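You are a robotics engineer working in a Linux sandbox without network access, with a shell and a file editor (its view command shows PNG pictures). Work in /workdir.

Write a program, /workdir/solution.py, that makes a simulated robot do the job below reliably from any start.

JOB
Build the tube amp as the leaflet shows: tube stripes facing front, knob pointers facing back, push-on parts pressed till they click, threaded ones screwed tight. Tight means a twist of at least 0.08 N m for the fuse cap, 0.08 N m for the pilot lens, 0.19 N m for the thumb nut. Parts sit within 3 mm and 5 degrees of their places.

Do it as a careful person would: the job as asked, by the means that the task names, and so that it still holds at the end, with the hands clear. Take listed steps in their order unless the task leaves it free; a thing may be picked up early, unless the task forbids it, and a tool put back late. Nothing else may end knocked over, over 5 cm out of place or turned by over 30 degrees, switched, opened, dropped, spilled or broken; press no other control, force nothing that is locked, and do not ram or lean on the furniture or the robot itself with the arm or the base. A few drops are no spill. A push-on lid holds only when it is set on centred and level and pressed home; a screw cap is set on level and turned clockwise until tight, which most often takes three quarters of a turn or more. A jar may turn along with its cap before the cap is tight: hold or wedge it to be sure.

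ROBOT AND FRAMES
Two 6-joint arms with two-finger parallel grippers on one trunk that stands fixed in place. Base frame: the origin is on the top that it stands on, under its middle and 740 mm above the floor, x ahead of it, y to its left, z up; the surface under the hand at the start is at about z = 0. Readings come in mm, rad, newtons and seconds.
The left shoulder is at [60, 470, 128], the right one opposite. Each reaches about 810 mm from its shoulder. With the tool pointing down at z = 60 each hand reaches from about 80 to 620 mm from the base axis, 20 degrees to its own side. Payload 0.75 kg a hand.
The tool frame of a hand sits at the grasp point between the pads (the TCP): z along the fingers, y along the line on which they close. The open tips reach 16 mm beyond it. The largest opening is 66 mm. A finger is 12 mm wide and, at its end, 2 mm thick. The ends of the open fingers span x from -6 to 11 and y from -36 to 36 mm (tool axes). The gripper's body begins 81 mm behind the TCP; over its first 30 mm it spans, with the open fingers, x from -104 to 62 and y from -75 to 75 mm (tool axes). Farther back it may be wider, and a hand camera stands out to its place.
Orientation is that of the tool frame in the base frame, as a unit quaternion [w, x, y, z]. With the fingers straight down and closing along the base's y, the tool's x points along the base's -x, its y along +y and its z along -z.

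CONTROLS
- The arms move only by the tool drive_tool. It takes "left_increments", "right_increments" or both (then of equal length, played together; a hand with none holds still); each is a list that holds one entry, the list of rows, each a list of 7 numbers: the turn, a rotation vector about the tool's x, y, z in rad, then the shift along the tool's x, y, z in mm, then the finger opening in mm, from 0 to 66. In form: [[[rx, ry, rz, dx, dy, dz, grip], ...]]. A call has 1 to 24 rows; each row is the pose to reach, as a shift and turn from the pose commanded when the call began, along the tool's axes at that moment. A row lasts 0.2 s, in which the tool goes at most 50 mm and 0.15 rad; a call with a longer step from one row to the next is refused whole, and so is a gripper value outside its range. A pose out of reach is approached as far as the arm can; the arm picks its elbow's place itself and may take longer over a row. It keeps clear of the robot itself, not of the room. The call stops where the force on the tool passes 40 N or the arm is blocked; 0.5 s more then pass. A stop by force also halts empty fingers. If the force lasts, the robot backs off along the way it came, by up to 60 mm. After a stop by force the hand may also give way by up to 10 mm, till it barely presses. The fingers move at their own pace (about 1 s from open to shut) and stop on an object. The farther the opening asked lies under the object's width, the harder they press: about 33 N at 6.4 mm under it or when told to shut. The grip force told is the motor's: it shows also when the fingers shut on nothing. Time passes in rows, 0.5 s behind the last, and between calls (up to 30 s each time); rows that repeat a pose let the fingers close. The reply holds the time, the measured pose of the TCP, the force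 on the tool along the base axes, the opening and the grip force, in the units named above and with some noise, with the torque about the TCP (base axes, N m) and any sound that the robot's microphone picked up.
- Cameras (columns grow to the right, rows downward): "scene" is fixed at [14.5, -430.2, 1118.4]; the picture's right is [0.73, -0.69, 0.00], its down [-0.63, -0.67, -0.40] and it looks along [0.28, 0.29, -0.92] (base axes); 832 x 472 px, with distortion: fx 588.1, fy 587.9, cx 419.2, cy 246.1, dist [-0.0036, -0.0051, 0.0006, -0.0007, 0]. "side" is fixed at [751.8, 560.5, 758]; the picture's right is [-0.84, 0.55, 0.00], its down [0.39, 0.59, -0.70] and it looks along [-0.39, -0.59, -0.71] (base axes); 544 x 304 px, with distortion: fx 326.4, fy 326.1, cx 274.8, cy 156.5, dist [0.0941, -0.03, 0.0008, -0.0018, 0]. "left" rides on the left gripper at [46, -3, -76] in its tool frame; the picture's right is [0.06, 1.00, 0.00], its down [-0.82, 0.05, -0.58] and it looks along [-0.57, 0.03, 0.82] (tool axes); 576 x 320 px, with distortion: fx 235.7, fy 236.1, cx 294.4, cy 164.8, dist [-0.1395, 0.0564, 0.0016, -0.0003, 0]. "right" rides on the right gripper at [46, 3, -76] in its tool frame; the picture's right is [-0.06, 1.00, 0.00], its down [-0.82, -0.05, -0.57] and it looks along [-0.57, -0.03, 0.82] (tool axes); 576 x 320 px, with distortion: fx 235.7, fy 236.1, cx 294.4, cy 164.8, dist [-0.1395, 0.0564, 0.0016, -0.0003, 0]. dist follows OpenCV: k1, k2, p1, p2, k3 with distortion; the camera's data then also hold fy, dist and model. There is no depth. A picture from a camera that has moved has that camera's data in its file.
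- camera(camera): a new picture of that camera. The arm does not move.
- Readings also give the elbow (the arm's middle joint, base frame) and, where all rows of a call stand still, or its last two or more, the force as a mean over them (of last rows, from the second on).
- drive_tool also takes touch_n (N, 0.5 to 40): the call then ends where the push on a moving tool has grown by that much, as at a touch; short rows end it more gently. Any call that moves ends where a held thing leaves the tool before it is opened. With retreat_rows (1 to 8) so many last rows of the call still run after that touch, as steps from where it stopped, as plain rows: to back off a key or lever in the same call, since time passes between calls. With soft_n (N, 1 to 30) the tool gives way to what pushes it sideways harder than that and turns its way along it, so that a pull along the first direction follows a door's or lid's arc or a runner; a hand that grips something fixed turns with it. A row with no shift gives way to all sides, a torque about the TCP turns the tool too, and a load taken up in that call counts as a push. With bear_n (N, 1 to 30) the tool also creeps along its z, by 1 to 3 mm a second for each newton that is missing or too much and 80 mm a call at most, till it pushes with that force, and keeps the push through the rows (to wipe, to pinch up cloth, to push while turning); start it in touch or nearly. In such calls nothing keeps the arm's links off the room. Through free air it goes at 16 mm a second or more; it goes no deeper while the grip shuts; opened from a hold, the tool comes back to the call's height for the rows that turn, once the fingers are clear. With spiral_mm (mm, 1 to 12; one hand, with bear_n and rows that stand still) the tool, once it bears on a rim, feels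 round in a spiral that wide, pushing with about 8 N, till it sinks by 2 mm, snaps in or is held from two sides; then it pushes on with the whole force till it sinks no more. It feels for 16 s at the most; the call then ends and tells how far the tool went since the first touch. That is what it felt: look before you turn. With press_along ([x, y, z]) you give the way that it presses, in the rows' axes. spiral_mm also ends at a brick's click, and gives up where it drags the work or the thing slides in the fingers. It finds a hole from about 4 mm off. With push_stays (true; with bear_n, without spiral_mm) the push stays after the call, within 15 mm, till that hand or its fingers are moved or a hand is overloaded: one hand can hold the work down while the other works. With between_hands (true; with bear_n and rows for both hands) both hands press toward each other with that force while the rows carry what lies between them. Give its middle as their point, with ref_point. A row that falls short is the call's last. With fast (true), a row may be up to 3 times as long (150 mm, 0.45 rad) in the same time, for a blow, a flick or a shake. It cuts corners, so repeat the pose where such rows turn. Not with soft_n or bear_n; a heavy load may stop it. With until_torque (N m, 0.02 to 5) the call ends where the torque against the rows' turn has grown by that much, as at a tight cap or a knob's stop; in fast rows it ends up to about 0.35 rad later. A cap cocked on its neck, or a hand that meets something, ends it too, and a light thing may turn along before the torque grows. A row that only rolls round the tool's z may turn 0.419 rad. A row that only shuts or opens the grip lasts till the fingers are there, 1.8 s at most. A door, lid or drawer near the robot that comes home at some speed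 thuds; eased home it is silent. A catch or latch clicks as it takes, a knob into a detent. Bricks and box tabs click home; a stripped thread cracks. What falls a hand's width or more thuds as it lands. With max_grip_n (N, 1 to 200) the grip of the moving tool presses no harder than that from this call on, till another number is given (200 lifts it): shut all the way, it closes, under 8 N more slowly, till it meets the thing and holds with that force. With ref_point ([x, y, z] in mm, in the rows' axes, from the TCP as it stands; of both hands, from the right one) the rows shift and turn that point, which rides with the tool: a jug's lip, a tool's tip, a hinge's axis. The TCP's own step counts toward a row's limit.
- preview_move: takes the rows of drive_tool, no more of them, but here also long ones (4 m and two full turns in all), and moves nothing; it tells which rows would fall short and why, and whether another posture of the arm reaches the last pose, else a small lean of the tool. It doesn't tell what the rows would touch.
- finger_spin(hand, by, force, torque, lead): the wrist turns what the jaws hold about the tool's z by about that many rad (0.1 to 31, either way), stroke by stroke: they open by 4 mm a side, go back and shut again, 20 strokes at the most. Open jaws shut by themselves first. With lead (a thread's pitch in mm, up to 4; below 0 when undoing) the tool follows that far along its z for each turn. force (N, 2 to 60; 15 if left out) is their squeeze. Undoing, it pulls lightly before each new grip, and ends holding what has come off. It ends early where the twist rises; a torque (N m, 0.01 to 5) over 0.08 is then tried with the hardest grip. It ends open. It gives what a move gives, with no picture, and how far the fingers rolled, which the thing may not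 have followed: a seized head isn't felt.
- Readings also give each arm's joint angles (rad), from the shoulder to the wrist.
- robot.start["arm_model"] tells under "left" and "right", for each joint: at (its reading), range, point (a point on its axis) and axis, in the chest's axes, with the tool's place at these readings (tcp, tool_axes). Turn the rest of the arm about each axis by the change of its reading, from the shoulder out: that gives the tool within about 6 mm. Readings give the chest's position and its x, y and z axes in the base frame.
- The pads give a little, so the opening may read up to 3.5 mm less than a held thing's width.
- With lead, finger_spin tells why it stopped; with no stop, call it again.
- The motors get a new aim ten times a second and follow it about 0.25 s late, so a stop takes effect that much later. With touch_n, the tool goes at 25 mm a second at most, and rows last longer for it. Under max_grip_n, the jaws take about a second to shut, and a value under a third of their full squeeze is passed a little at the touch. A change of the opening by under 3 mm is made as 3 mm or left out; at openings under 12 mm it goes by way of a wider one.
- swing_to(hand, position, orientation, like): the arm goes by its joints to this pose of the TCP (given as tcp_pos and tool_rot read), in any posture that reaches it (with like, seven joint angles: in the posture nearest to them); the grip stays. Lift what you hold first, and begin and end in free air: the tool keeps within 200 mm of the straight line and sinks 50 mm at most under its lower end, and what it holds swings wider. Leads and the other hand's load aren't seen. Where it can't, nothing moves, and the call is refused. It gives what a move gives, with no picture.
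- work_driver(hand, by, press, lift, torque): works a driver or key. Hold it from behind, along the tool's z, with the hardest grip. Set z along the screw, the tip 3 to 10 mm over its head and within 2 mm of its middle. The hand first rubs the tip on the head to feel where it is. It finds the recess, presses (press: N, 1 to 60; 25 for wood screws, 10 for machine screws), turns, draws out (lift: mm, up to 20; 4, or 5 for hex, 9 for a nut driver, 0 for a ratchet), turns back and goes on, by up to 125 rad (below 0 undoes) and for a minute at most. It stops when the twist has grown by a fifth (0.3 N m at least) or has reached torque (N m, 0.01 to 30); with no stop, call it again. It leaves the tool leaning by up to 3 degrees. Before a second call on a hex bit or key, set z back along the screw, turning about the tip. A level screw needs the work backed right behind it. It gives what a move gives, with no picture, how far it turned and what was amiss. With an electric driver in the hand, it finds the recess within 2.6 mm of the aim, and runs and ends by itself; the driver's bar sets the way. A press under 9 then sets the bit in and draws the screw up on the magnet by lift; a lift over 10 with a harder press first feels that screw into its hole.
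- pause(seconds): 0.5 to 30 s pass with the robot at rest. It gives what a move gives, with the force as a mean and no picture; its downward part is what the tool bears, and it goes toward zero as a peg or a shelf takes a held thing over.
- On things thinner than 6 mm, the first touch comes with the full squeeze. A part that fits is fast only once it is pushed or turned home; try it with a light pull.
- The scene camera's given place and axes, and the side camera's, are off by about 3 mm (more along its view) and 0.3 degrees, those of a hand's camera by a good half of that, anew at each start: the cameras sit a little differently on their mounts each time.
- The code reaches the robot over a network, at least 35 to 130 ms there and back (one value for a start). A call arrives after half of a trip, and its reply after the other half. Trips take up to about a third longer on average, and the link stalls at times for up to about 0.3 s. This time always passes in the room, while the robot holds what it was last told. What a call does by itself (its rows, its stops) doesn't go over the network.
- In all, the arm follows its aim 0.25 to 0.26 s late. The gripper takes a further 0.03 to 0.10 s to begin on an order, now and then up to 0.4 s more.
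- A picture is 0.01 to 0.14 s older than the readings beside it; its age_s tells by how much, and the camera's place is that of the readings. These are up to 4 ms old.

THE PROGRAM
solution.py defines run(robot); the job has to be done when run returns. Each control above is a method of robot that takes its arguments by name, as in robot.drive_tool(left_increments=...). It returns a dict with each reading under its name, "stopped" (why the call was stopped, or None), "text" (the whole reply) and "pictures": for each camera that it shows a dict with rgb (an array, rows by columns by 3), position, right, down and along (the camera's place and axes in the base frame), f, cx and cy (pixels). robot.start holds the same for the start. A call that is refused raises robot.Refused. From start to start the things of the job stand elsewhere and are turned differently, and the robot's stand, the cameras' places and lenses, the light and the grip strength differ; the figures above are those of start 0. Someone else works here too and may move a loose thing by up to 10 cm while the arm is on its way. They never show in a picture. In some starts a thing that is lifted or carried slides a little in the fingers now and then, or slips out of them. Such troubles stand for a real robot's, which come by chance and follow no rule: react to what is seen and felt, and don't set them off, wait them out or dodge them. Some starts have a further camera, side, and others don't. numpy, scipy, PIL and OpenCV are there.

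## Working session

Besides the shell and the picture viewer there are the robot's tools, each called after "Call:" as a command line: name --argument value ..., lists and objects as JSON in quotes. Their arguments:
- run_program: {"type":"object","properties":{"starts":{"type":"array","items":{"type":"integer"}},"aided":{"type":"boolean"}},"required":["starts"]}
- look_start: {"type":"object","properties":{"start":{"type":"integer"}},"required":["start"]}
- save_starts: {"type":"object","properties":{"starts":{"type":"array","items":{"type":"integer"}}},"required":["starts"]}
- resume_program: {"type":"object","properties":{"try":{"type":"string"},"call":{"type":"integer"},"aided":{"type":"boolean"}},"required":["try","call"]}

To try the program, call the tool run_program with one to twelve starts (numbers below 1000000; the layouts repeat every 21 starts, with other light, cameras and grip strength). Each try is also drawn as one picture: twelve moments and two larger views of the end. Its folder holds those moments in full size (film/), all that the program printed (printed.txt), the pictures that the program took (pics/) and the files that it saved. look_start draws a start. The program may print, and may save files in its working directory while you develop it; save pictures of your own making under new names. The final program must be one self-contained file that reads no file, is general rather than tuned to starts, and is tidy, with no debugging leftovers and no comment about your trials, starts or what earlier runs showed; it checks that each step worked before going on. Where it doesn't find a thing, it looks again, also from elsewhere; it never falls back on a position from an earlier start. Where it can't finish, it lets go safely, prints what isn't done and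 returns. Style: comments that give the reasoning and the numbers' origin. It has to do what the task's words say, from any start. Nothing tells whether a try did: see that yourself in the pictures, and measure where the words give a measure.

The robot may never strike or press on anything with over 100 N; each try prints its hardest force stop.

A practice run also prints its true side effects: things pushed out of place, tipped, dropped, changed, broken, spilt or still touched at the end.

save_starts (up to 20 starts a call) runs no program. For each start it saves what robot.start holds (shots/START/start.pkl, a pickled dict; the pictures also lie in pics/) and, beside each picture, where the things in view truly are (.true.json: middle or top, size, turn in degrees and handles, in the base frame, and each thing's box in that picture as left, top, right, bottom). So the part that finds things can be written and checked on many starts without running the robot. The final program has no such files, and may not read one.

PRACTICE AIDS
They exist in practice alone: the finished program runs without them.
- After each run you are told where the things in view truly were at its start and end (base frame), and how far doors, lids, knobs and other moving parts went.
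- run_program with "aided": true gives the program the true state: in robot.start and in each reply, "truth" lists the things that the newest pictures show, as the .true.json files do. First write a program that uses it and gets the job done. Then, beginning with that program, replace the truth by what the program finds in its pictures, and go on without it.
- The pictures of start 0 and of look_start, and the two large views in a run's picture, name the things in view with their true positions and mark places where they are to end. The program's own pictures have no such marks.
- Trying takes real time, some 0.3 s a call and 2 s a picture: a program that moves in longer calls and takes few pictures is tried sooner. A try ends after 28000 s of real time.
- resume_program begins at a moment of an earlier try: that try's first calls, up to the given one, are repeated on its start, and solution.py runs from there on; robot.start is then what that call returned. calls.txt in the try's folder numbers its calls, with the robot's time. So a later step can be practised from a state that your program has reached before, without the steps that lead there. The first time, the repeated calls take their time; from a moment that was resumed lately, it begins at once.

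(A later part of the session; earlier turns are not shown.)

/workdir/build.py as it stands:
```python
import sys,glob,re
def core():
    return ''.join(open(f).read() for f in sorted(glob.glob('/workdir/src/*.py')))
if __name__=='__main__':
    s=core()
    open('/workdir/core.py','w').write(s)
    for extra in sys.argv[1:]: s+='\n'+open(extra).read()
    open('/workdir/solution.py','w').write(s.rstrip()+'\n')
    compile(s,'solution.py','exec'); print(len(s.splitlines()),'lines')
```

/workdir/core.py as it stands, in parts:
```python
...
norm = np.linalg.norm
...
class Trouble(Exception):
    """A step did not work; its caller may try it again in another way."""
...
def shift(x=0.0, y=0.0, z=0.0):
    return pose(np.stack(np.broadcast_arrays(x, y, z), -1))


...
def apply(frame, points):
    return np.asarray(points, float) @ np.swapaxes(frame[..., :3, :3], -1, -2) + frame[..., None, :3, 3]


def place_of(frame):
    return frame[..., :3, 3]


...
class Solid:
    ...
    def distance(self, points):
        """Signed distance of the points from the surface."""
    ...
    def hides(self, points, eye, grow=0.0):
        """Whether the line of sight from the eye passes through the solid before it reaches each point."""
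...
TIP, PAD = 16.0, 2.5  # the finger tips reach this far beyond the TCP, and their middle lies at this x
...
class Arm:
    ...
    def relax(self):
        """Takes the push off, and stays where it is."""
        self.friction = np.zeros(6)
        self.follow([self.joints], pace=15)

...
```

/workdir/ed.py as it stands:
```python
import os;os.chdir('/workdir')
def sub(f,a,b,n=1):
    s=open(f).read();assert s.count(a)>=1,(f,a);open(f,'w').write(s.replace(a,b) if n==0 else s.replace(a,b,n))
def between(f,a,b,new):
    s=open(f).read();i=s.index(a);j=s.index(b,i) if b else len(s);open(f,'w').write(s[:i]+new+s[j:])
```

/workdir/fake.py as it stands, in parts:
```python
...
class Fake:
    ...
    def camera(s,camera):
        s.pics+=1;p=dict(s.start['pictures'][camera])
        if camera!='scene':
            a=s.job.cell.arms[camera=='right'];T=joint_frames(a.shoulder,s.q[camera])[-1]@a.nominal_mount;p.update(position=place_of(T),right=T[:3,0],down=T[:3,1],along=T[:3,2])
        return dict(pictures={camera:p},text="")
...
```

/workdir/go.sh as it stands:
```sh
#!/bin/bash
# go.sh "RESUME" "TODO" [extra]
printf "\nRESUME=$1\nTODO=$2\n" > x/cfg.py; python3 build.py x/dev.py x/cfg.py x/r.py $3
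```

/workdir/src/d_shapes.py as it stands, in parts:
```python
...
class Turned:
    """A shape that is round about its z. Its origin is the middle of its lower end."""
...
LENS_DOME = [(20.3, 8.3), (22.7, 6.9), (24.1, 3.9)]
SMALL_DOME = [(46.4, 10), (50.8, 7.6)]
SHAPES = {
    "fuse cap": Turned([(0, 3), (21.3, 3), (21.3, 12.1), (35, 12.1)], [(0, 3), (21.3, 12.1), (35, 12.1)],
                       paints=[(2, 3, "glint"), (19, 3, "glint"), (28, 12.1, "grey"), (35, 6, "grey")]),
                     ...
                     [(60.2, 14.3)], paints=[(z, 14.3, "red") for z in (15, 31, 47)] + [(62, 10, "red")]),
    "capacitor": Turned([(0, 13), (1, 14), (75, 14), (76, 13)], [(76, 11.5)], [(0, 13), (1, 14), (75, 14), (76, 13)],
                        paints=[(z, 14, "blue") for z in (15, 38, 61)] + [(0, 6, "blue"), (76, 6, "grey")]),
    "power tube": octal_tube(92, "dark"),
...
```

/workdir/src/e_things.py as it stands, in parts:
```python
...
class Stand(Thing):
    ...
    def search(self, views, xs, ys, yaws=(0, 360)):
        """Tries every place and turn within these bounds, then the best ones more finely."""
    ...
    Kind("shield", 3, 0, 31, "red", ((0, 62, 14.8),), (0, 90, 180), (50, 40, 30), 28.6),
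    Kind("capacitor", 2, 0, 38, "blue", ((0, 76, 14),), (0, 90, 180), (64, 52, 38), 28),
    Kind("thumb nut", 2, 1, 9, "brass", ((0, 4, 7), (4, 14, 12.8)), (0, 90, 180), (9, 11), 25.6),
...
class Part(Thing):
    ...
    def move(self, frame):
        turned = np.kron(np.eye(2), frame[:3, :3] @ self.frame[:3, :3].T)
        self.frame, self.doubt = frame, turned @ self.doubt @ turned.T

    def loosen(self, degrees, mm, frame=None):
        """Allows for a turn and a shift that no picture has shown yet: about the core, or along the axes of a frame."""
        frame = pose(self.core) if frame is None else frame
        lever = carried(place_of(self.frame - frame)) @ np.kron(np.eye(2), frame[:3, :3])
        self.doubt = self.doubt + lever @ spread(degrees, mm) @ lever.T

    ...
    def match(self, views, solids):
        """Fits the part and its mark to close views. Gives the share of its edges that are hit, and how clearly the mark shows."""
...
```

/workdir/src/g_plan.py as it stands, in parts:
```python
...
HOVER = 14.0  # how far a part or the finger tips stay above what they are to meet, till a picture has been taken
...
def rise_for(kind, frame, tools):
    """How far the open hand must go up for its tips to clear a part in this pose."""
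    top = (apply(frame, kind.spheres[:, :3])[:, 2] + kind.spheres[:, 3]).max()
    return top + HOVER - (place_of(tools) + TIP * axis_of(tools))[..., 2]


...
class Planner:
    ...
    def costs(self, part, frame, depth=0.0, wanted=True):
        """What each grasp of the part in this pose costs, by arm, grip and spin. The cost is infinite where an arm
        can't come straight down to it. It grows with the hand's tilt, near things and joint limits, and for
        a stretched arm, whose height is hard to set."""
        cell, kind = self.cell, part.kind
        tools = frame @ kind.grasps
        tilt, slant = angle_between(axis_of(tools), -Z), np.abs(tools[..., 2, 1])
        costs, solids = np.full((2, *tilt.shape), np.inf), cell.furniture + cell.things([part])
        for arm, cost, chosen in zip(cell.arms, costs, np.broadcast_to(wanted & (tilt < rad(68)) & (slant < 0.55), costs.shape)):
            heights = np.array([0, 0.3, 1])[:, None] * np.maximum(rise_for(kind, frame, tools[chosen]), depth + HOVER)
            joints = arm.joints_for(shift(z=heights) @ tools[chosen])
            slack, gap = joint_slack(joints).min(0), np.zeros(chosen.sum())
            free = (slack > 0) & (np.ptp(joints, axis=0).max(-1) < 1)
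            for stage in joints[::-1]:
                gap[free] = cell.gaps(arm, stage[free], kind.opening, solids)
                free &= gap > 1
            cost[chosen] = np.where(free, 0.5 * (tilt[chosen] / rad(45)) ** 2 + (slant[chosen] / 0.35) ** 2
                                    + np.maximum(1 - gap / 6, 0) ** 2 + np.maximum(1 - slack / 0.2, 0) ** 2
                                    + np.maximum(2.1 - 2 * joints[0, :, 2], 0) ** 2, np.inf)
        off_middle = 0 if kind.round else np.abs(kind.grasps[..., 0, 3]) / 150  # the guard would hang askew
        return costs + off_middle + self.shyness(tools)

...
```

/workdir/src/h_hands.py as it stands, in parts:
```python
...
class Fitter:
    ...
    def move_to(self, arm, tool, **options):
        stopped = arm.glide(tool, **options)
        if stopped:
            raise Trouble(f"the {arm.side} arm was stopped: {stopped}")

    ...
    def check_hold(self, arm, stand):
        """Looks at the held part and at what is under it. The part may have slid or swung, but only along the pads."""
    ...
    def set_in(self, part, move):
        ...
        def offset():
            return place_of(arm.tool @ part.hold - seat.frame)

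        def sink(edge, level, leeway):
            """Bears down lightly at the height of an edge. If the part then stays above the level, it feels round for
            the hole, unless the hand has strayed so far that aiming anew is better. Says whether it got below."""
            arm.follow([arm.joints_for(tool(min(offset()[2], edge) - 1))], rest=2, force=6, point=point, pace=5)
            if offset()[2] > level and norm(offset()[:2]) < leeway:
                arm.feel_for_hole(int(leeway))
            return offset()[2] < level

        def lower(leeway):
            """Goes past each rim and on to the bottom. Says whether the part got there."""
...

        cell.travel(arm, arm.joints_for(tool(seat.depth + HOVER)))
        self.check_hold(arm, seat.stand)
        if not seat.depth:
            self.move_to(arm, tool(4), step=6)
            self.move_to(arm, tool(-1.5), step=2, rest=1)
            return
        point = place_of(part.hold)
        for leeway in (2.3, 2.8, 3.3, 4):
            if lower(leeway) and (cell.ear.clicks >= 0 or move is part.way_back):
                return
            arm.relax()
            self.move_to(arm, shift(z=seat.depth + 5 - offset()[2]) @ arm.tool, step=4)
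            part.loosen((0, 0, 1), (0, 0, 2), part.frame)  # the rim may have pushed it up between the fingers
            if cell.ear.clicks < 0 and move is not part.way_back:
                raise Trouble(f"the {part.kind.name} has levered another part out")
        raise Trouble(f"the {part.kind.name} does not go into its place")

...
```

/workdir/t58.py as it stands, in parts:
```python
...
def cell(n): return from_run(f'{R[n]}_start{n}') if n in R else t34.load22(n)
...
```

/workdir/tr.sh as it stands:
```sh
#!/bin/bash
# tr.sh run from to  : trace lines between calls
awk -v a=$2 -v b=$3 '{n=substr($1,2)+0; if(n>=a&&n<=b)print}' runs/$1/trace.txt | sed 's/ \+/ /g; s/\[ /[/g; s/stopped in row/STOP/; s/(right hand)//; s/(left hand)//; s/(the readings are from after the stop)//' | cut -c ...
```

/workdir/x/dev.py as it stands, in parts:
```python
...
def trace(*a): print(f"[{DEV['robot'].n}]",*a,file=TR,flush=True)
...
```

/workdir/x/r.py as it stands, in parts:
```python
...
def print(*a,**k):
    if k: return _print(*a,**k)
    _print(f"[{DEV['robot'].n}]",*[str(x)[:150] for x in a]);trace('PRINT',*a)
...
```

```bash
cd /workdir && ls -t *.py | head -12 && ls -t *.py | head -1 | xargs cat; cat x/dev.py x/r.py | head -150
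```

```text
t96.py
t95.py
t94.py
t93.py
t92.py
t91.py
t90.py
t89.py
solution.py
core.py
t88.py
t87.py
# lead of the right end for lying capacitors, by model
from lv import *
import re
P_=[(z,13.5,"blue") for z in (15,38,61)]+[(0,6,"blue"),(76,6,"grey")]
def cap(R,r,paints=P_): return Turned([(0,R-1),(1,R),(75,R),(76,R-1)],[(76,r)],[(0,R-1),(1,R),(75,R),(76,R-1)],paints=paints)
M=[SHAPES['capacitor'],cap(13.5,10.4),cap(13.5,10.4,P_+[(0,3,'blue'),(0,9,'blue'),(76,3,'grey'),(76,8,'grey')])];K=KINDS['capacitor'];out=[]
for run in sorted(glob.glob('runs/03[89]_*')):
    L=looks(run[5:]);keys=sorted(L);seen=[]
    for line in open(run+'/trace.txt'):
        m=re.match(r'\[(\d+)\] EXAMINE capacitor v(\d)',line)
        if m: last=int(m.group(1)),int(m.group(2))
        m=re.match(r'\[(\d+)\] INSPECT capacitor@\[([^\]]*)\] ax\[([^\]]*)\]',line)
        if m and abs(float(m.group(3).split()[2]))<30:
            c,n=last;core_=np.array(m.group(2).split(),float);i=keys.index(c);V=[view_of(L[k]) for k in keys[i-n+1:i+1]][:2]
            P=parts_of(L[keys[i+1]]);p=min(P,key=lambda p:norm(p.core-core_))
            if p.kind is not K or norm(p.core-core_)>4: continue
            S=[s for q in P if q is not p for s in q.solids()];w=view_weights(V,p.core[None],S);row=[]
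            for sh in M:
                sc=[]
                for f in (p.frame,p.frame@shift(z=76)@turn(X,np.pi)):
                    f=f@shift(z=38);rng=np.random.default_rng(0)
                    for step,blur in((1.5,1.3),(1,1.3),(.7,1),(.4,1),(.4,1)):
                        t=rng.normal(0,step*np.r_[np.array([.7,.7,1])/38,1,1,.7],(60,6));t[0]=0;F=nudged(f,t);s=evidence(V,sh,F@shift(z=-38),np.repeat(w,60,1),blur);f=F[s.argmax()]
                    sc.append(s.max())
                row.append((round(100*sc[0]),round(100*(sc[0]-sc[1]))))
            out.append(row)
out=np.array(out);print(len(out),out[:,:,0].mean(0))
for i in range(len(M)): print(np.sort(out[:,i,1]))


# ---- development wrapper: logs pictures, calls and state
import pickle,time,sys,os,json,traceback,builtins
np.set_printoptions(precision=1,suppress=True,linewidth=220)
LOG=[];MOT=[];SNAP=[];TR=open('trace.txt','w') if __name__!='core' else sys.stdout;DEV={}
TNAMES={'tube shield':'shield','filter capacitor':'capacitor','power tube':'power tube','rectifier tube':'rectifier','small tube':'small tube','amp knob':'knob','tube guard':'guard'}
def trace(*a): print(f"[{DEV['robot'].n}]",*a,file=TR,flush=True)
def things(r):
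    t=r.get('truth');return t if isinstance(t,list) or t is None else t['things']
def extra(r):
    L=[l for l in r['text'].split('\n') if not l.startswith(('left_','right_','time','chest','truth','stops so')) and 'joints allow' not in l]
    return ' | '.join(l[:300].split('; the commanded')[0] for l in L if l.strip())
def stack(): return '>'.join(f.name for f in traceback.extract_stack() if f.filename==stack.__code__.co_filename and f.name not in('stack','call','run','wrapped','drive','follow','glide','<lambda>','run0','<module>','logged_look'))
class Logged:
    def __init__(s,robot): s.r=robot;s.start=robot.start;s.n=0;s.last=robot.start;s.truth=things(robot.start);DEV['robot']=s
    def __getattr__(s,name):
        f=getattr(s.r,name)
        if name=='Refused': return f
        def call(**kw):
            r=f(**kw);s.n+=1;s.truth=things(r) or s.truth
            if name!='camera':
                s.last=r;h='left' if 'left_increments' in kw else 'right';o={k:(np.round(v,2).tolist() if isinstance(v,list) else v) for k,v in kw.items() if 'increments' not in k}
                a=DEV['cell'].arms[h=='right'] if 'cell' in DEV else None;rows=kw.get(h+'_increments',[[]])[0]
                q=r[h+'_tool_rot'];MOT.append(dict(n=s.n,h=h,rows=rows,o=o,name=name,r={k:r[k] for k in r if k.startswith(h) or k in('stopped','time')},tag=stack(),text=extra(r)))
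                q=r[h+'_tool_rot'];R=Rotation.from_quat([*q[1:],q[0]]).as_matrix();T=a.tool_at(solve_joints(a.shoulder,pose(r[h+'_tcp_pos'],R))) if a else np.eye(4)
                if a and a.__dict__.get('errors') is not None and DEV['cell'].chassis.frame is not None: T=inv(DEV['cell'].chassis.frame)@T
                trace('   ',h[0],'>'.join(stack().split('>')[-2:]),len(rows),o or '',f"t{r['time']:.0f} p{place_of(T)} w{r[h+'_width']} F{np.array(r[h+'_ft_force'])} Tz{np.dot(r[h+'_wrist_torque'],R[:,2]):.2f}/{r[h+'_wrist_torque'][2]:.2f}",extra(r))
            return r
        return call
def state(c):
    j=DEV.get('job');S=j.seats if j else []
    return dict(call=DEV['robot'].n,arms=[{k:np.copy(getattr(a,k)) for k in('errors','doubt','friction','opening','command')} for a in c.arms],
      stands=[(s.frame,s.doubt) for s in(c.chassis,*c.boards,c.leaflet)],unseen=bool(c.unseen),mistakes=[(k.name,p) for k,p in c.mistakes],fast=[s.fast for s in S],
      parts=[dict(kind=p.kind.name,frame=p.frame,doubt=p.doubt.copy(),hold=p.hold,seat=S.index(p.seat) if p.seat else None,marked=isinstance(p.shape,Marked),sure=p.sure) for p in c.parts])
def restore(j,st):
    c=j.cell
    for a,d in zip(c.arms,st['arms']):
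        for k in('errors','doubt','friction','opening'): v=d[k];setattr(a,k,v if v.ndim else float(v))
        a.command=a.joints+a.friction-SAG
    for s,(f,d) in zip((c.chassis,*c.boards,c.leaflet),st['stands']): s.frame,s.doubt=f,d
    c.parts=[];c.unseen=[]
    for s,f in zip(j.seats,st.get('fast',[])): s.fast=f
    for d in st['parts']:
        p=Part(KINDS[d['kind']],d['frame']);p.doubt=d['doubt'];p.sure=d.get('sure',d['seat'] is not None);c.parts.append(p)
        if d['marked']: p.shape=Marked(p.kind.shape)
        if d['seat'] is not None: p.seat=j.seats[d['seat']];p.seat.part=p
    c.mistakes=[(KINDS[k],p) for k,p in st.get('mistakes',[])]
def begin(robot,resume=None):
    """resume=(try folder, call): the state saved at that call"""
    robot=Logged(robot)
    if resume:
        now=robot.start;robot.start=pickle.load(open(f"/workdir/shots/{int(resume[0].split('start')[1])%21}/start.pkl",'rb'))
        d=pickle.load(open(f'/workdir/runs/{resume[0]}/log.pkl','rb'));pics={k:dict(p,rgb=robot.start['pictures'][k]['rgb']) for k,p in d['start']['pictures'].items() if k!='side'};robot.start=dict(robot.start,**d['start']);robot.start['pictures']=pics;robot.n=resume[1]
    j=Job(robot)
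    if resume:
        r=robot.pause(seconds=0.5)
        for a in j.cell.arms: a.note(r)
        restore(j,[s for s in d['log']+d['snap'] if s['call']==resume[1]][-1]);SNAP.extend(s for s in d['snap'] if s['call']<=resume[1])
    return j
def snap(j): SNAP.append(state(j.cell));dump()
_jinit=Job.__init__
def _j(j,robot): _jinit(j,robot);DEV['job']=j
Job.__init__=_j
def where(p,s):
    f=inv(s.frame)@p.frame;return f"rel{place_of(f)} tilt{np.degrees(angle_between(axis_of(f),Z)):.1f} yaw{np.degrees(yaw_of(f)):.0f}"
def wrap_method(cls,name,after):
    f=getattr(cls,name)
    def wrapped(self,*a,**k):
        try: r=f(self,*a,**k)
        except Trouble as e: trace(name.upper(),'TROUBLE',e);raise
        try: trace(name.upper(),after(self,r,*a,**k))
        except Exception as e: trace('devbug',repr(e))
        return r
    setattr(cls,name,wrapped)
def tilt_of(T): return round(np.degrees(angle_between(axis_of(T),-Z)))
wrap_method(Cell,'inspect',lambda c,r,p:f"{'' if r else 'TROUBLE the '}{describe(p)} {truth_of(p)}")
wrap_method(Cell,'examine',lambda c,r,p,v:f"{p.kind.name} v{len(v)} {[round(100*x) for x in r]}")
wrap_method(Planner,'plan',lambda s,m,p,seat:f"{p.kind.name} {m.arm.side} cost {m.cost:.1f} tilt {tilt_of(p.frame@m.grasp)}/{tilt_of(m.seat.frame@m.spin@m.grasp)} at {apply(m.grasp,[[PAD,0,7.5]])[0]} to {'seat' if m.seat is seat else place_of(m.seat.frame)} stroke {m.stroke:.1f}")
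wrap_method(Planner,'plan_stroke',lambda s,m,p:f"{m.arm.side} cost {m.cost:.1f} tilt {tilt_of(m.grasp)} stroke {m.stroke:.1f}")
wrap_method(Fitter,'sight',lambda s,r,p,v,*a:f"{r} {getattr(p,'share',0) or 0:.2f} moved {getattr(p,'moved',0)} {where(p,p.seat) if p.seat else ''} {truth_of(p)}")
_refine=Thing.refine
def _r(t,*a,**k):
    f=t.frame;t.share=_refine(t,*a,**k);d=twist_between(f,t.frame);t.moved=np.r_[np.degrees(d[:3]),d[3:]];return t.share
Thing.refine=_r
_look=Cell.look
def logged_look(c,arm):
    v=_look(c,arm);LOG.append(dict(state(c),side=arm.side,frame=v.frame,vdoubt=v.doubt,joints=v.joints,tracked=v.tracked,width=arm.width,tool=arm.tool,tag=stack(),truth=DEV['robot'].truth))
    trace('  look',arm.side[0],'tracked' if v.tracked else '');return v
Cell.look=logged_look
_init=Cell.__init__
def _i(c,robot): _init(c,robot);DEV['cell']=c
Cell.__init__=_i
def truth_of(p,frame=None):
    c=DEV['cell'];T=DEV['robot'].truth
    if not T: return ''
    DEV['tc']=tc=([t for t in T if t['name']=='amp chassis'] or [DEV.get('tc')])[0]
    if tc is None: return ''
    g=c.chassis.frame@inv(shift(*tc['centre'][:2])@turn(Z,rad(tc['yaw']))@shift(0,1));f=inv(g)@(p.frame if frame is None else frame)
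    mid=apply(f,[[0,0,p.kind.height/2]])[0];ts=sorted([t for t in T if TNAMES.get(t['name'])==p.kind.name],key=lambda t:norm(mid-t['centre']))
    if not ts or norm(mid-ts[0]['centre'])>60: return ''
    t=ts[0];return f"TRUE-est {t['centre']-mid} tilt {t['tilt']}/{np.degrees(angle_between(axis_of(f),Z)):.0f}"+(f" yaw {np.degrees(wrap(rad(t['yaw'])-yaw_of(f))):.0f}" if p.kind.marked or not p.kind.round else '')
def describe(p): return f"{p.kind.name}@{p.core.round()} ax{(axis_of(p.frame)*100).round()}"
def dump(): pickle.dump(dict(log=LOG,mot=MOT,snap=SNAP,start={k:x if k!='pictures' else {n:{a:b for a,b in p.items() if a!='rgb'} for n,p in x.items()} for k,x in DEV['robot'].start.items()}),open('log.pkl','wb'))
def held(arm):
    p=arm.part;f=arm.tool@p.hold;return f
def rel(f,s): f=inv(s.frame)@f;return f"rel{place_of(f)} tilt{np.degrees(angle_between(axis_of(f),Z)):.1f} yaw{np.degrees(yaw_of(f)):.0f}"
wrap_method(Fitter,'set_in',lambda s,r,p,m:rel(held(m.arm),m.seat))
wrap_method(Fitter,'press',lambda s,r,a,*k:f"{r} "+(rel(held(a),a.part.seat) if a.part else ''))
wrap_method(Fitter,'stroke',lambda s,r,a,p,*k:f"{r} "+rel(held(a),p.seat))
wrap_method(Planner,'plan_push',lambda s,r,p:f"{describe(p)} {r[0].side} tilt {tilt_of(r[1])} at {place_of(r[1])} push {r[2]}")
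wrap_method(Planner,'plan_press',lambda s,r,p,o:f"{r[0].side} tilt {tilt_of(r[1])}")
wrap_method(Cell,'read_mark',lambda c,r,p:f"{r if r is None else round(np.degrees(r),1)} {where(p,p.seat)} {truth_of(p)}")
wrap_method(Part,'match',lambda p,r,v,s:f"v{len(v)} {r[0]:.2f} {r[1]:.2f}"+(' '+where(p,p.seat) if p.seat else ''))
_fill=Job.fill
def _f(j,s):
    i=j.seats.index(s);trace('SEAT',i,s.kind.name)
    try: _fill(j,s)
    except Trouble as e: trace('FILL TROUBLE',e);raise
    DONE.append(f"{i}@{DEV['robot'].n}");snap(j)
Job.fill=_f;DONE=[]
_print=print
def print(*a,**k):
    if k: return _print(*a,**k)
    _print(f"[{DEV['robot'].n}]",*[str(x)[:150] for x in a]);trace('PRINT',*a)
wrap_method(Job,'check_seated',lambda j,r,s,a:f"{r and round(r,1)} {where(s.part,s)} {truth_of(s.part)}")
wrap_method(Cell,'find_parts',lambda c,r,*a:'missing '+str([k.name for k in KINDS.values() if c.missing(k)])+' '+' '.join(describe(p) for p in r if len(r)<4 or p.kind.count==1))
def run(robot):
    j=begin(robot,RESUME);c=j.cell;t0=time.process_time();w0=time.time()
    try:
        if not RESUME: j.persist(c.get_to_know,j.empty_hands);snap(j);DONE.append(f"known@{DEV['robot'].n}")
        for i in TODO or range(19):
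            s=j.seats[i];c.ear.clicks=0;j.planner.snags=[]
            if not s.fast and not j.persist(lambda:j.fill(s),lambda:j.recover(s)) and not s.filled: raise Trouble('seat %d'%i)
            j.empty_hands()
    except Trouble as e: print('GAVE UP',e)
    except Exception as e: _print('CRASH',repr(e),[(f.name,f.lineno) for f in traceback.extract_tb(e.__traceback__)][-4:])
    try: j.withdraw()
    except Exception as e: _print('withdraw',repr(e))
    dump();_print(DONE[-1:],len(DONE),f'cpu {time.process_time()-t0:.0f} wall {time.time()-w0:.0f}');trace('DONE',*DONE)
```

```bash
cd /workdir && time python3 t96.py
```

```text
53 [68.96 70.55 68.79]
[-1  0  1  1  3  3  3  3  3  4  5  5  5  5  6  7  7  7  8  8  8  8  8  8  8  8  8  8  9  9  9  9 10 10 10 11 11 12 12 12 13 13 13 14 14 14 14 14 15 15 15 15 17]
[-4  0  1  1  2  4  4  4  5  5  6  6  6  8  8  8  8  8  8  9  9  9  9  9 10 10 10 10 10 10 11 11 12 12 12 12 13 13 13 15 15 15 15 15 15 16 16 16 17 17 17 17 18]
[-8 -3 -2  2  2  2  4  4  5  7  7  7  7  7  8  8  9 10 11 12 12 12 14 14 15 15 15 16 16 17 18 18 19 19 20 20 21 21 21 22 24 24 24 25 25 25 26 26 26 28 28 30 31]
real	0m11.204s
user	0m11.030s
sys	0m0.326s
```

```bash
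cd /workdir && cat > /tmp/e.py <<'E'
import sys;sys.path.insert(0,'/workdir')
from ed import *
sub('src/h_hands.py','''            return offset()[2] < level

''','''            return offset()[2] < level and norm(offset()[:2]) < 5  # farther off, it has only slipped down beside the hole

''')
between('src/h_hands.py','''        for leeway in (2.3, 2.8, 3.3, 4):''','''        raise Trouble(f"the {part.kind.name} does not go into its place")''','''        for leeway in (2.3, 3.2, 3.6, 4):
            if lower(leeway) and (cell.ear.clicks >= 0 or move is part.way_back):
                return
            arm.relax()
            self.move_to(arm, shift(z=seat.depth + HOVER - offset()[2]) @ arm.tool, step=4, rest=1)
            # The rim may have pushed it up between the fingers, or swung it.
            part.move(arm.tool @ part.hold)
            part.loosen((0, 0, 1), (0, 0, 2), part.frame)
            part.loosen((0.3, 3, 0.3), (1, 0.3, 1), arm.tool @ shift(PAD, 0, 8))
            self.check_hold(arm, seat.stand)
            if cell.ear.clicks < 0 and move is not part.way_back:
                raise Trouble(f"the {part.kind.name} has levered another part out")
''')
sub('src/g_plan.py','''        off_middle = 0 if kind.round''','''        if not depth:  # the camera must see the part before the hand comes down
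            core = apply(frame, [kind.core * Z])[0]
            eyes = place_of(shift(z=rise_for(kind, frame, tools)) @ tools @ cell.arms[0].mount)
            costs += 2 * np.any([solid.hides(eyes, core) for solid in solids if solid.half.min() > 5 and solid.distance(core) > 0], 0)
        off_middle = 0 if kind.round''')
sub('src/g_plan.py','''It grows with the hand's tilt, near things and joint limits, and for
        a stretched arm, whose height is hard to set."""''','''It grows with the hand's tilt, near things and joint limits, for
        a stretched arm, whose height is hard to set, and where a neighbour hides the part from the camera."""''')
sub('src/g_plan.py','''        if not depth:  # the camera must see the part before the hand comes down
''','''        if not depth:
''')
sub('src/d_shapes.py','''Turned([(0, 13), (1, 14), (75, 14), (76, 13)], [(76, 11.5)], [(0, 13), (1, 14), (75, 14), (76, 13)],
                        paints=[(z, 14, "blue")''','''Turned(CAN, [(76, 10.4)], CAN, paints=[(z, 13.5, "blue")''')
sub('src/d_shapes.py','''SMALL_DOME = [(46.4, 10), (50.8, 7.6)]
''','''SMALL_DOME = [(46.4, 10), (50.8, 7.6)]
CAN = [(0, 12.5), (1, 13.5), (75, 13.5), (76, 12.5)]
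''')
sub('src/e_things.py','''((0, 76, 14),), (0, 90, 180), (64, 52, 38), 28)''','''((0, 76, 13.6),), (0, 90, 180), (64, 52, 38), 27.2)''')
E
python3 /tmp/e.py && grep -n "capacitor" src/d_shapes.py && python3 build.py && grep -h "set_fingers" runs/039_*/trace.txt | head -0; python3 - <<'E'
import pickle,glob,numpy as np,re
ws=[]
for run in sorted(glob.glob('/workdir/runs/03[89]_*')):
    kind=None
    for l in open(run+'/trace.txt'):
        m=re.match(r'\[\d+\] SEAT \d+ (.*)',l)
        if m: kind=m.group(1)
        if kind=='capacitor' and 'grip>set_fingers' in l: ws.append(float(re.search(r' w([\d.]+)',l).group(1)))
print(np.sort(ws))
E
```

```text
180:    "capacitor": Turned(CAN, [(76, 10.4)], CAN, paints=[(z, 13.5, "blue") for z in (15, 38, 61)] + [(0, 6, "blue"), (76, 6, "grey")]),
2265 lines
[26.4 26.4 26.4 26.5 26.5 26.6 26.6 26.6 26.6 26.6 26.6 26.6 26.6 26.6
 26.6 26.6 26.6 26.6 26.6 26.6 26.7 26.7 26.7 26.7 26.7 26.7 26.7 26.7
 26.7 26.7 26.8 26.8 26.8 26.8 26.8 26.8 26.8 26.8 26.8 26.8 26.9 26.9
 26.9 32.6]
```

```bash
cd /workdir && ./tr.sh 039_start171 785 800 200; echo; ./tr.sh 039_start171 855 870 200; echo; ./tr.sh 039_start173 850 866 200
```

```text
[785] l look_from_best>travel 20 t1721 p[242.6 -235.1 73.6] w37.6 F[-2.2 9.2 -1.2] Tz0.01/-0.02 
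[786] l look_from_best>travel 4 t1722 p[228.6 -223.7 66.4] w37.6 F[-3.5 9. -0.5] Tz-0.00/0.02 
[787] look l 
[787] MATCH v2 0.88 1.00
[787] EXAMINE capacitor v2 [162, 14, 100]
[787] INSPECT capacitor@[69. 203. 15.] ax[-51. 86. 0.] TRUE-est [0.5 0.7 -0.8] tilt 90/90
[787] PLAN capacitor left cost 2.5 tilt 30/60 at [2.2 -0.2 36.7] to seat stroke 0.0
[788] l grip>travel 20 t1728 p[246.8 -249.2 97. ] w37.6 F[1.8 -10. -0.7] Tz-0.04/0.06 
[789] l grip>travel 20 t1733 p[254.2 -256.7 98.1] w37.6 F[-0.4 -9.3 0. ] Tz-0.06/0.11 
[790] l grip>travel 20 t1737 p[277.1 -253.9 104.4] w37.6 F[-2.1 -8.4 1.1] Tz-0.05/0.14 
[791] l grip>travel 5 t1739 p[281. -254.3 58.8] w37.6 F[-2. -0.7 6. ] Tz-0.01/0.10 
[792] look l 
[792] SIGHT True 1.00 moved [-3.5 6.3 -0. -0.2 -0.1 -0.8] TRUE-est [0.8 0.6 -0.7] tilt 90/90
[793] l grip>move_to 1 t1740 p[280.7 -254.8 51.5] w37.6 F[-2.5 -8.6 -0.9] Tz-0.04/0.09 
[794] l grip>move_to 6 t1742 p[280.2 -255.6 18.1] w38.1 F[-2.1 10.2 16.2] Tz-0.11/0.23 
[795] l grip>set_fingers 1 t1743 p[277.9 -256.7 18.2] w32.6 F[0.9 -0.5 0.1] Tz-0.03/-0.03 STOP 1 : the force on the tool passed its limit at 49 N 
[796] l open_and_rise>set_fingers 1 t1744 p[279.9 -256. 18.3] w40.0 F[-0.8 -0.6 -0.2] Tz0.16/-0.24 
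[797] l open_and_rise>move_to 5 t1746 p[280.7 -254.1 59.9] w40.5 F[-0.6 -1.7 -4.2] Tz-0.08/0.14 
[797] FILL TROUBLE the fingers missed the capacitor
[797] PRINT Trouble: the fingers missed the capacitor.
[798] l park>travel 20 t1750 p[101.8 -437.6 152.7] w40.5 F[0.9 -1. -7.5] Tz0.07/-0.13 
[799] l park>travel 20 t1755 p[183.9 -613.6 256.4] w40.5 F[1.3 0.4 -6. ] Tz0.02/-0.04 
[800] l park>travel 9 t1758 p[244.1 -628.2 302.2] w40.5 F[1.3 0.7 -7.2] Tz-0.01/0.01 

[855] look l tracked
[856] l look_from_best>travel 20 t1877 p[270.5 -278.7 69.6] w37.6 F[-1.6 9. -1.4] Tz0.06/-0.06 
[857] l look_from_best>travel 16 t1881 p[239.4 -252.1 57. ] w37.6 F[1.8 -1.6 4.5] Tz-0.00/-0.08 
[858] look l 
[858] MATCH v2 0.93 1.00
[858] EXAMINE capacitor v2 [167, 15, 100]
[858] INSPECT capacitor@[72. 204. 14.] ax[-52. 86. -0.] TRUE-est [-0.2 0.5 -0.3] tilt 90/90
[858] PLAN capacitor left cost 2.1 tilt 30/60 at [-2.2 0.2 39.2] to seat stroke 0.0
[859] l grip>travel 20 t1886 p[255.6 -277. 84.2] w37.6 F[2.6 -8.4 -1.2] Tz-0.03/0.01 
[860] l grip>travel 20 t1891 p[257.9 -283.7 82.1] w37.6 F[1.2 -8.9 0. ] Tz-0.04/0.06 
[861] l grip>travel 20 t1896 p[265. -273.2 92.5] w37.6 F[-0.4 -9.4 -0.3] Tz-0.05/0.11 
[862] l grip>travel 15 t1899 p[281.3 -258.5 57.8] w37.6 F[-2. -0.7 4.5] Tz0.02/0.10 
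[863] look l 
[863] SIGHT True 1.00 moved [-3.5 5.8 -0.3 -0.5 0. -0.2] TRUE-est [0.2 0.4 0.1] tilt 90/90
[864] l grip>move_to 1 t1901 p[280.5 -260. 48.2] w37.6 F[-1.7 -2.1 4.3] Tz0.01/0.08 
[865] l grip>move_to 5 t1902 p[280. -260.3 45.3] w37.6 F[-1.7 0. 5.2] Tz-0.02/0.13 left hand out of reach, approached as far as the arm can: row 1 (row 1: the arm would meet the robot's body; short by
[865] FILL TROUBLE the left arm was stopped: a pose is out of reach
[865] PRINT Trouble: the left arm was stopped: a pose is out of reach.
[866] l park>travel 20 t1906 p[121.2 -424.4 164.6] w37.6 F[0.8 -0.7 -5.8] Tz0.06/-0.11 
[867] l park>travel 20 t1911 p[188.5 -608. 261.3] w37.6 F[0.8 0. -7.2] Tz0.00/-0.02 
[868] l park>travel 8 t1913 p[242.9 -627.9 299.9] w37.6 F[-0.1 -0.2 -6.7] Tz0.01/-0.01 
[869] SEAT 12 capacitor
[870] l look_from_best>travel 19 t1919 p[253.2 -281.9 52. ] w37.6 F[2.5 -1.5 4.8] Tz0.00/-0.13 

[850] look r tracked
[850] SIGHT True 0.83 moved [-0.2 -0.1 -0.1 -0.1 0.6 0.9] rel[-0.4 0.5 0.9] tilt0.2 yaw180 TRUE-est [-0. -0.6 -0.9] tilt 0/0 yaw 0
[850] CHECK_SEATED 0.9 rel[-0.4 0.5 0.9] tilt0.2 yaw180 TRUE-est [-0. -0.6 -0.9] tilt 0/0 yaw 0
[850] SEAT 17 thumb nut
[851] r look_from_best>travel 20 t1810 p[-94.1 -305. 57. ] w56.2 F[0.5 1.7 4.6] Tz-0.01/-0.03 
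[852] look r 
[853] r look_from_best>travel 20 t1815 p[-117.2 -316.2 128.4] w56.2 F[-0.3 3.9 -3.9] Tz-0.02/0.05 
[854] r look_from_best>travel 13 t1818 p[-125.6 -319. 53.6] w56.2 F[-0.5 1.9 4. ] Tz-0.03/-0.06 
[855] look r 
[855] MATCH v2 0.90 1.00
[855] EXAMINE thumb nut v2 [147, 6, 100]
[855] INSPECT thumb nut@[124. -334. 9.] ax[-0. -0. 100.] 
[855] PLAN thumb nut right cost 1.8 tilt 15/15 at [0. 0.6 13.4] to seat stroke 1.9
[856] r grip>travel 13 t1822 p[-96.5 -329.4 45.8] w35.2 F[2. 7.3 -0.8] Tz-0.01/0.03 
[857] look r 
[857] SIGHT True 0.81 moved [-1.4 2.3 -0.1 -0.7 -0.3 1.9] 
[858] r grip>move_to 1 t1823 p[-96.4 -331.8 36.9] w35.2 F[0.3 2. 4.7] Tz-0.06/0.07 
[859] r grip>move_to 4 t1825 p[-95.6 -331.9 19.1] w35.2 F[0.2 2. 4.7] Tz0.03/-0.04 
[860] r grip>settle 2 t1826 p[-96.3 -330.7 22. ] w35.2 F[2.9 5.6 -4. ] Tz0.01/-0.02 
[861] r grip>set_fingers 1 t1827 p[-96. -331. 22.] w25.6 F[1.6 6. 0.4] Tz0.03/-0.02 
[862] r pick>move_to 4 t1828 p[-95.8 -330.6 42.3] w0.0 F[-0.2 0.4 1.2] Tz-0.01/0.01 STOP 4 : the held thing left the tool
[862] FILL TROUBLE the right arm was stopped: STOP 4 : the held thing left the tool; the commanded pose is now the measured one
[862] PRINT Trouble: the right arm was stopped: STOP 4 : the held thing left the tool; the commanded pose is now the measured one.
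[863] r empty_hands>relax 1 t1829 p[-95.9 -330.3 42.3] w0.0 F[1. 0.3 -2.9] Tz-0.01/-0.01 
[864] r park>travel 17 t1833 p[34.9 -535. 300.4] w0.0 F[1.5 0.2 -5.8] Tz0.02/-0.03 
[866] r look_from_best>travel 16 t1838 p[-9. -398.5 180.3] w0.0 F[-0.1 -1.7 4. ] Tz0.02/0.17 
```

```bash
cd /workdir && python3 build.py && (time timeout 500 python3 fake.py 119 2>&1 | tail -8) && ./go.sh None None
```

```text
2265 lines
119
   83s calls 706 rows 5842 pics 177
2411 lines
real	1m24.373s
user	1m22.753s
sys	0m0.685s
```

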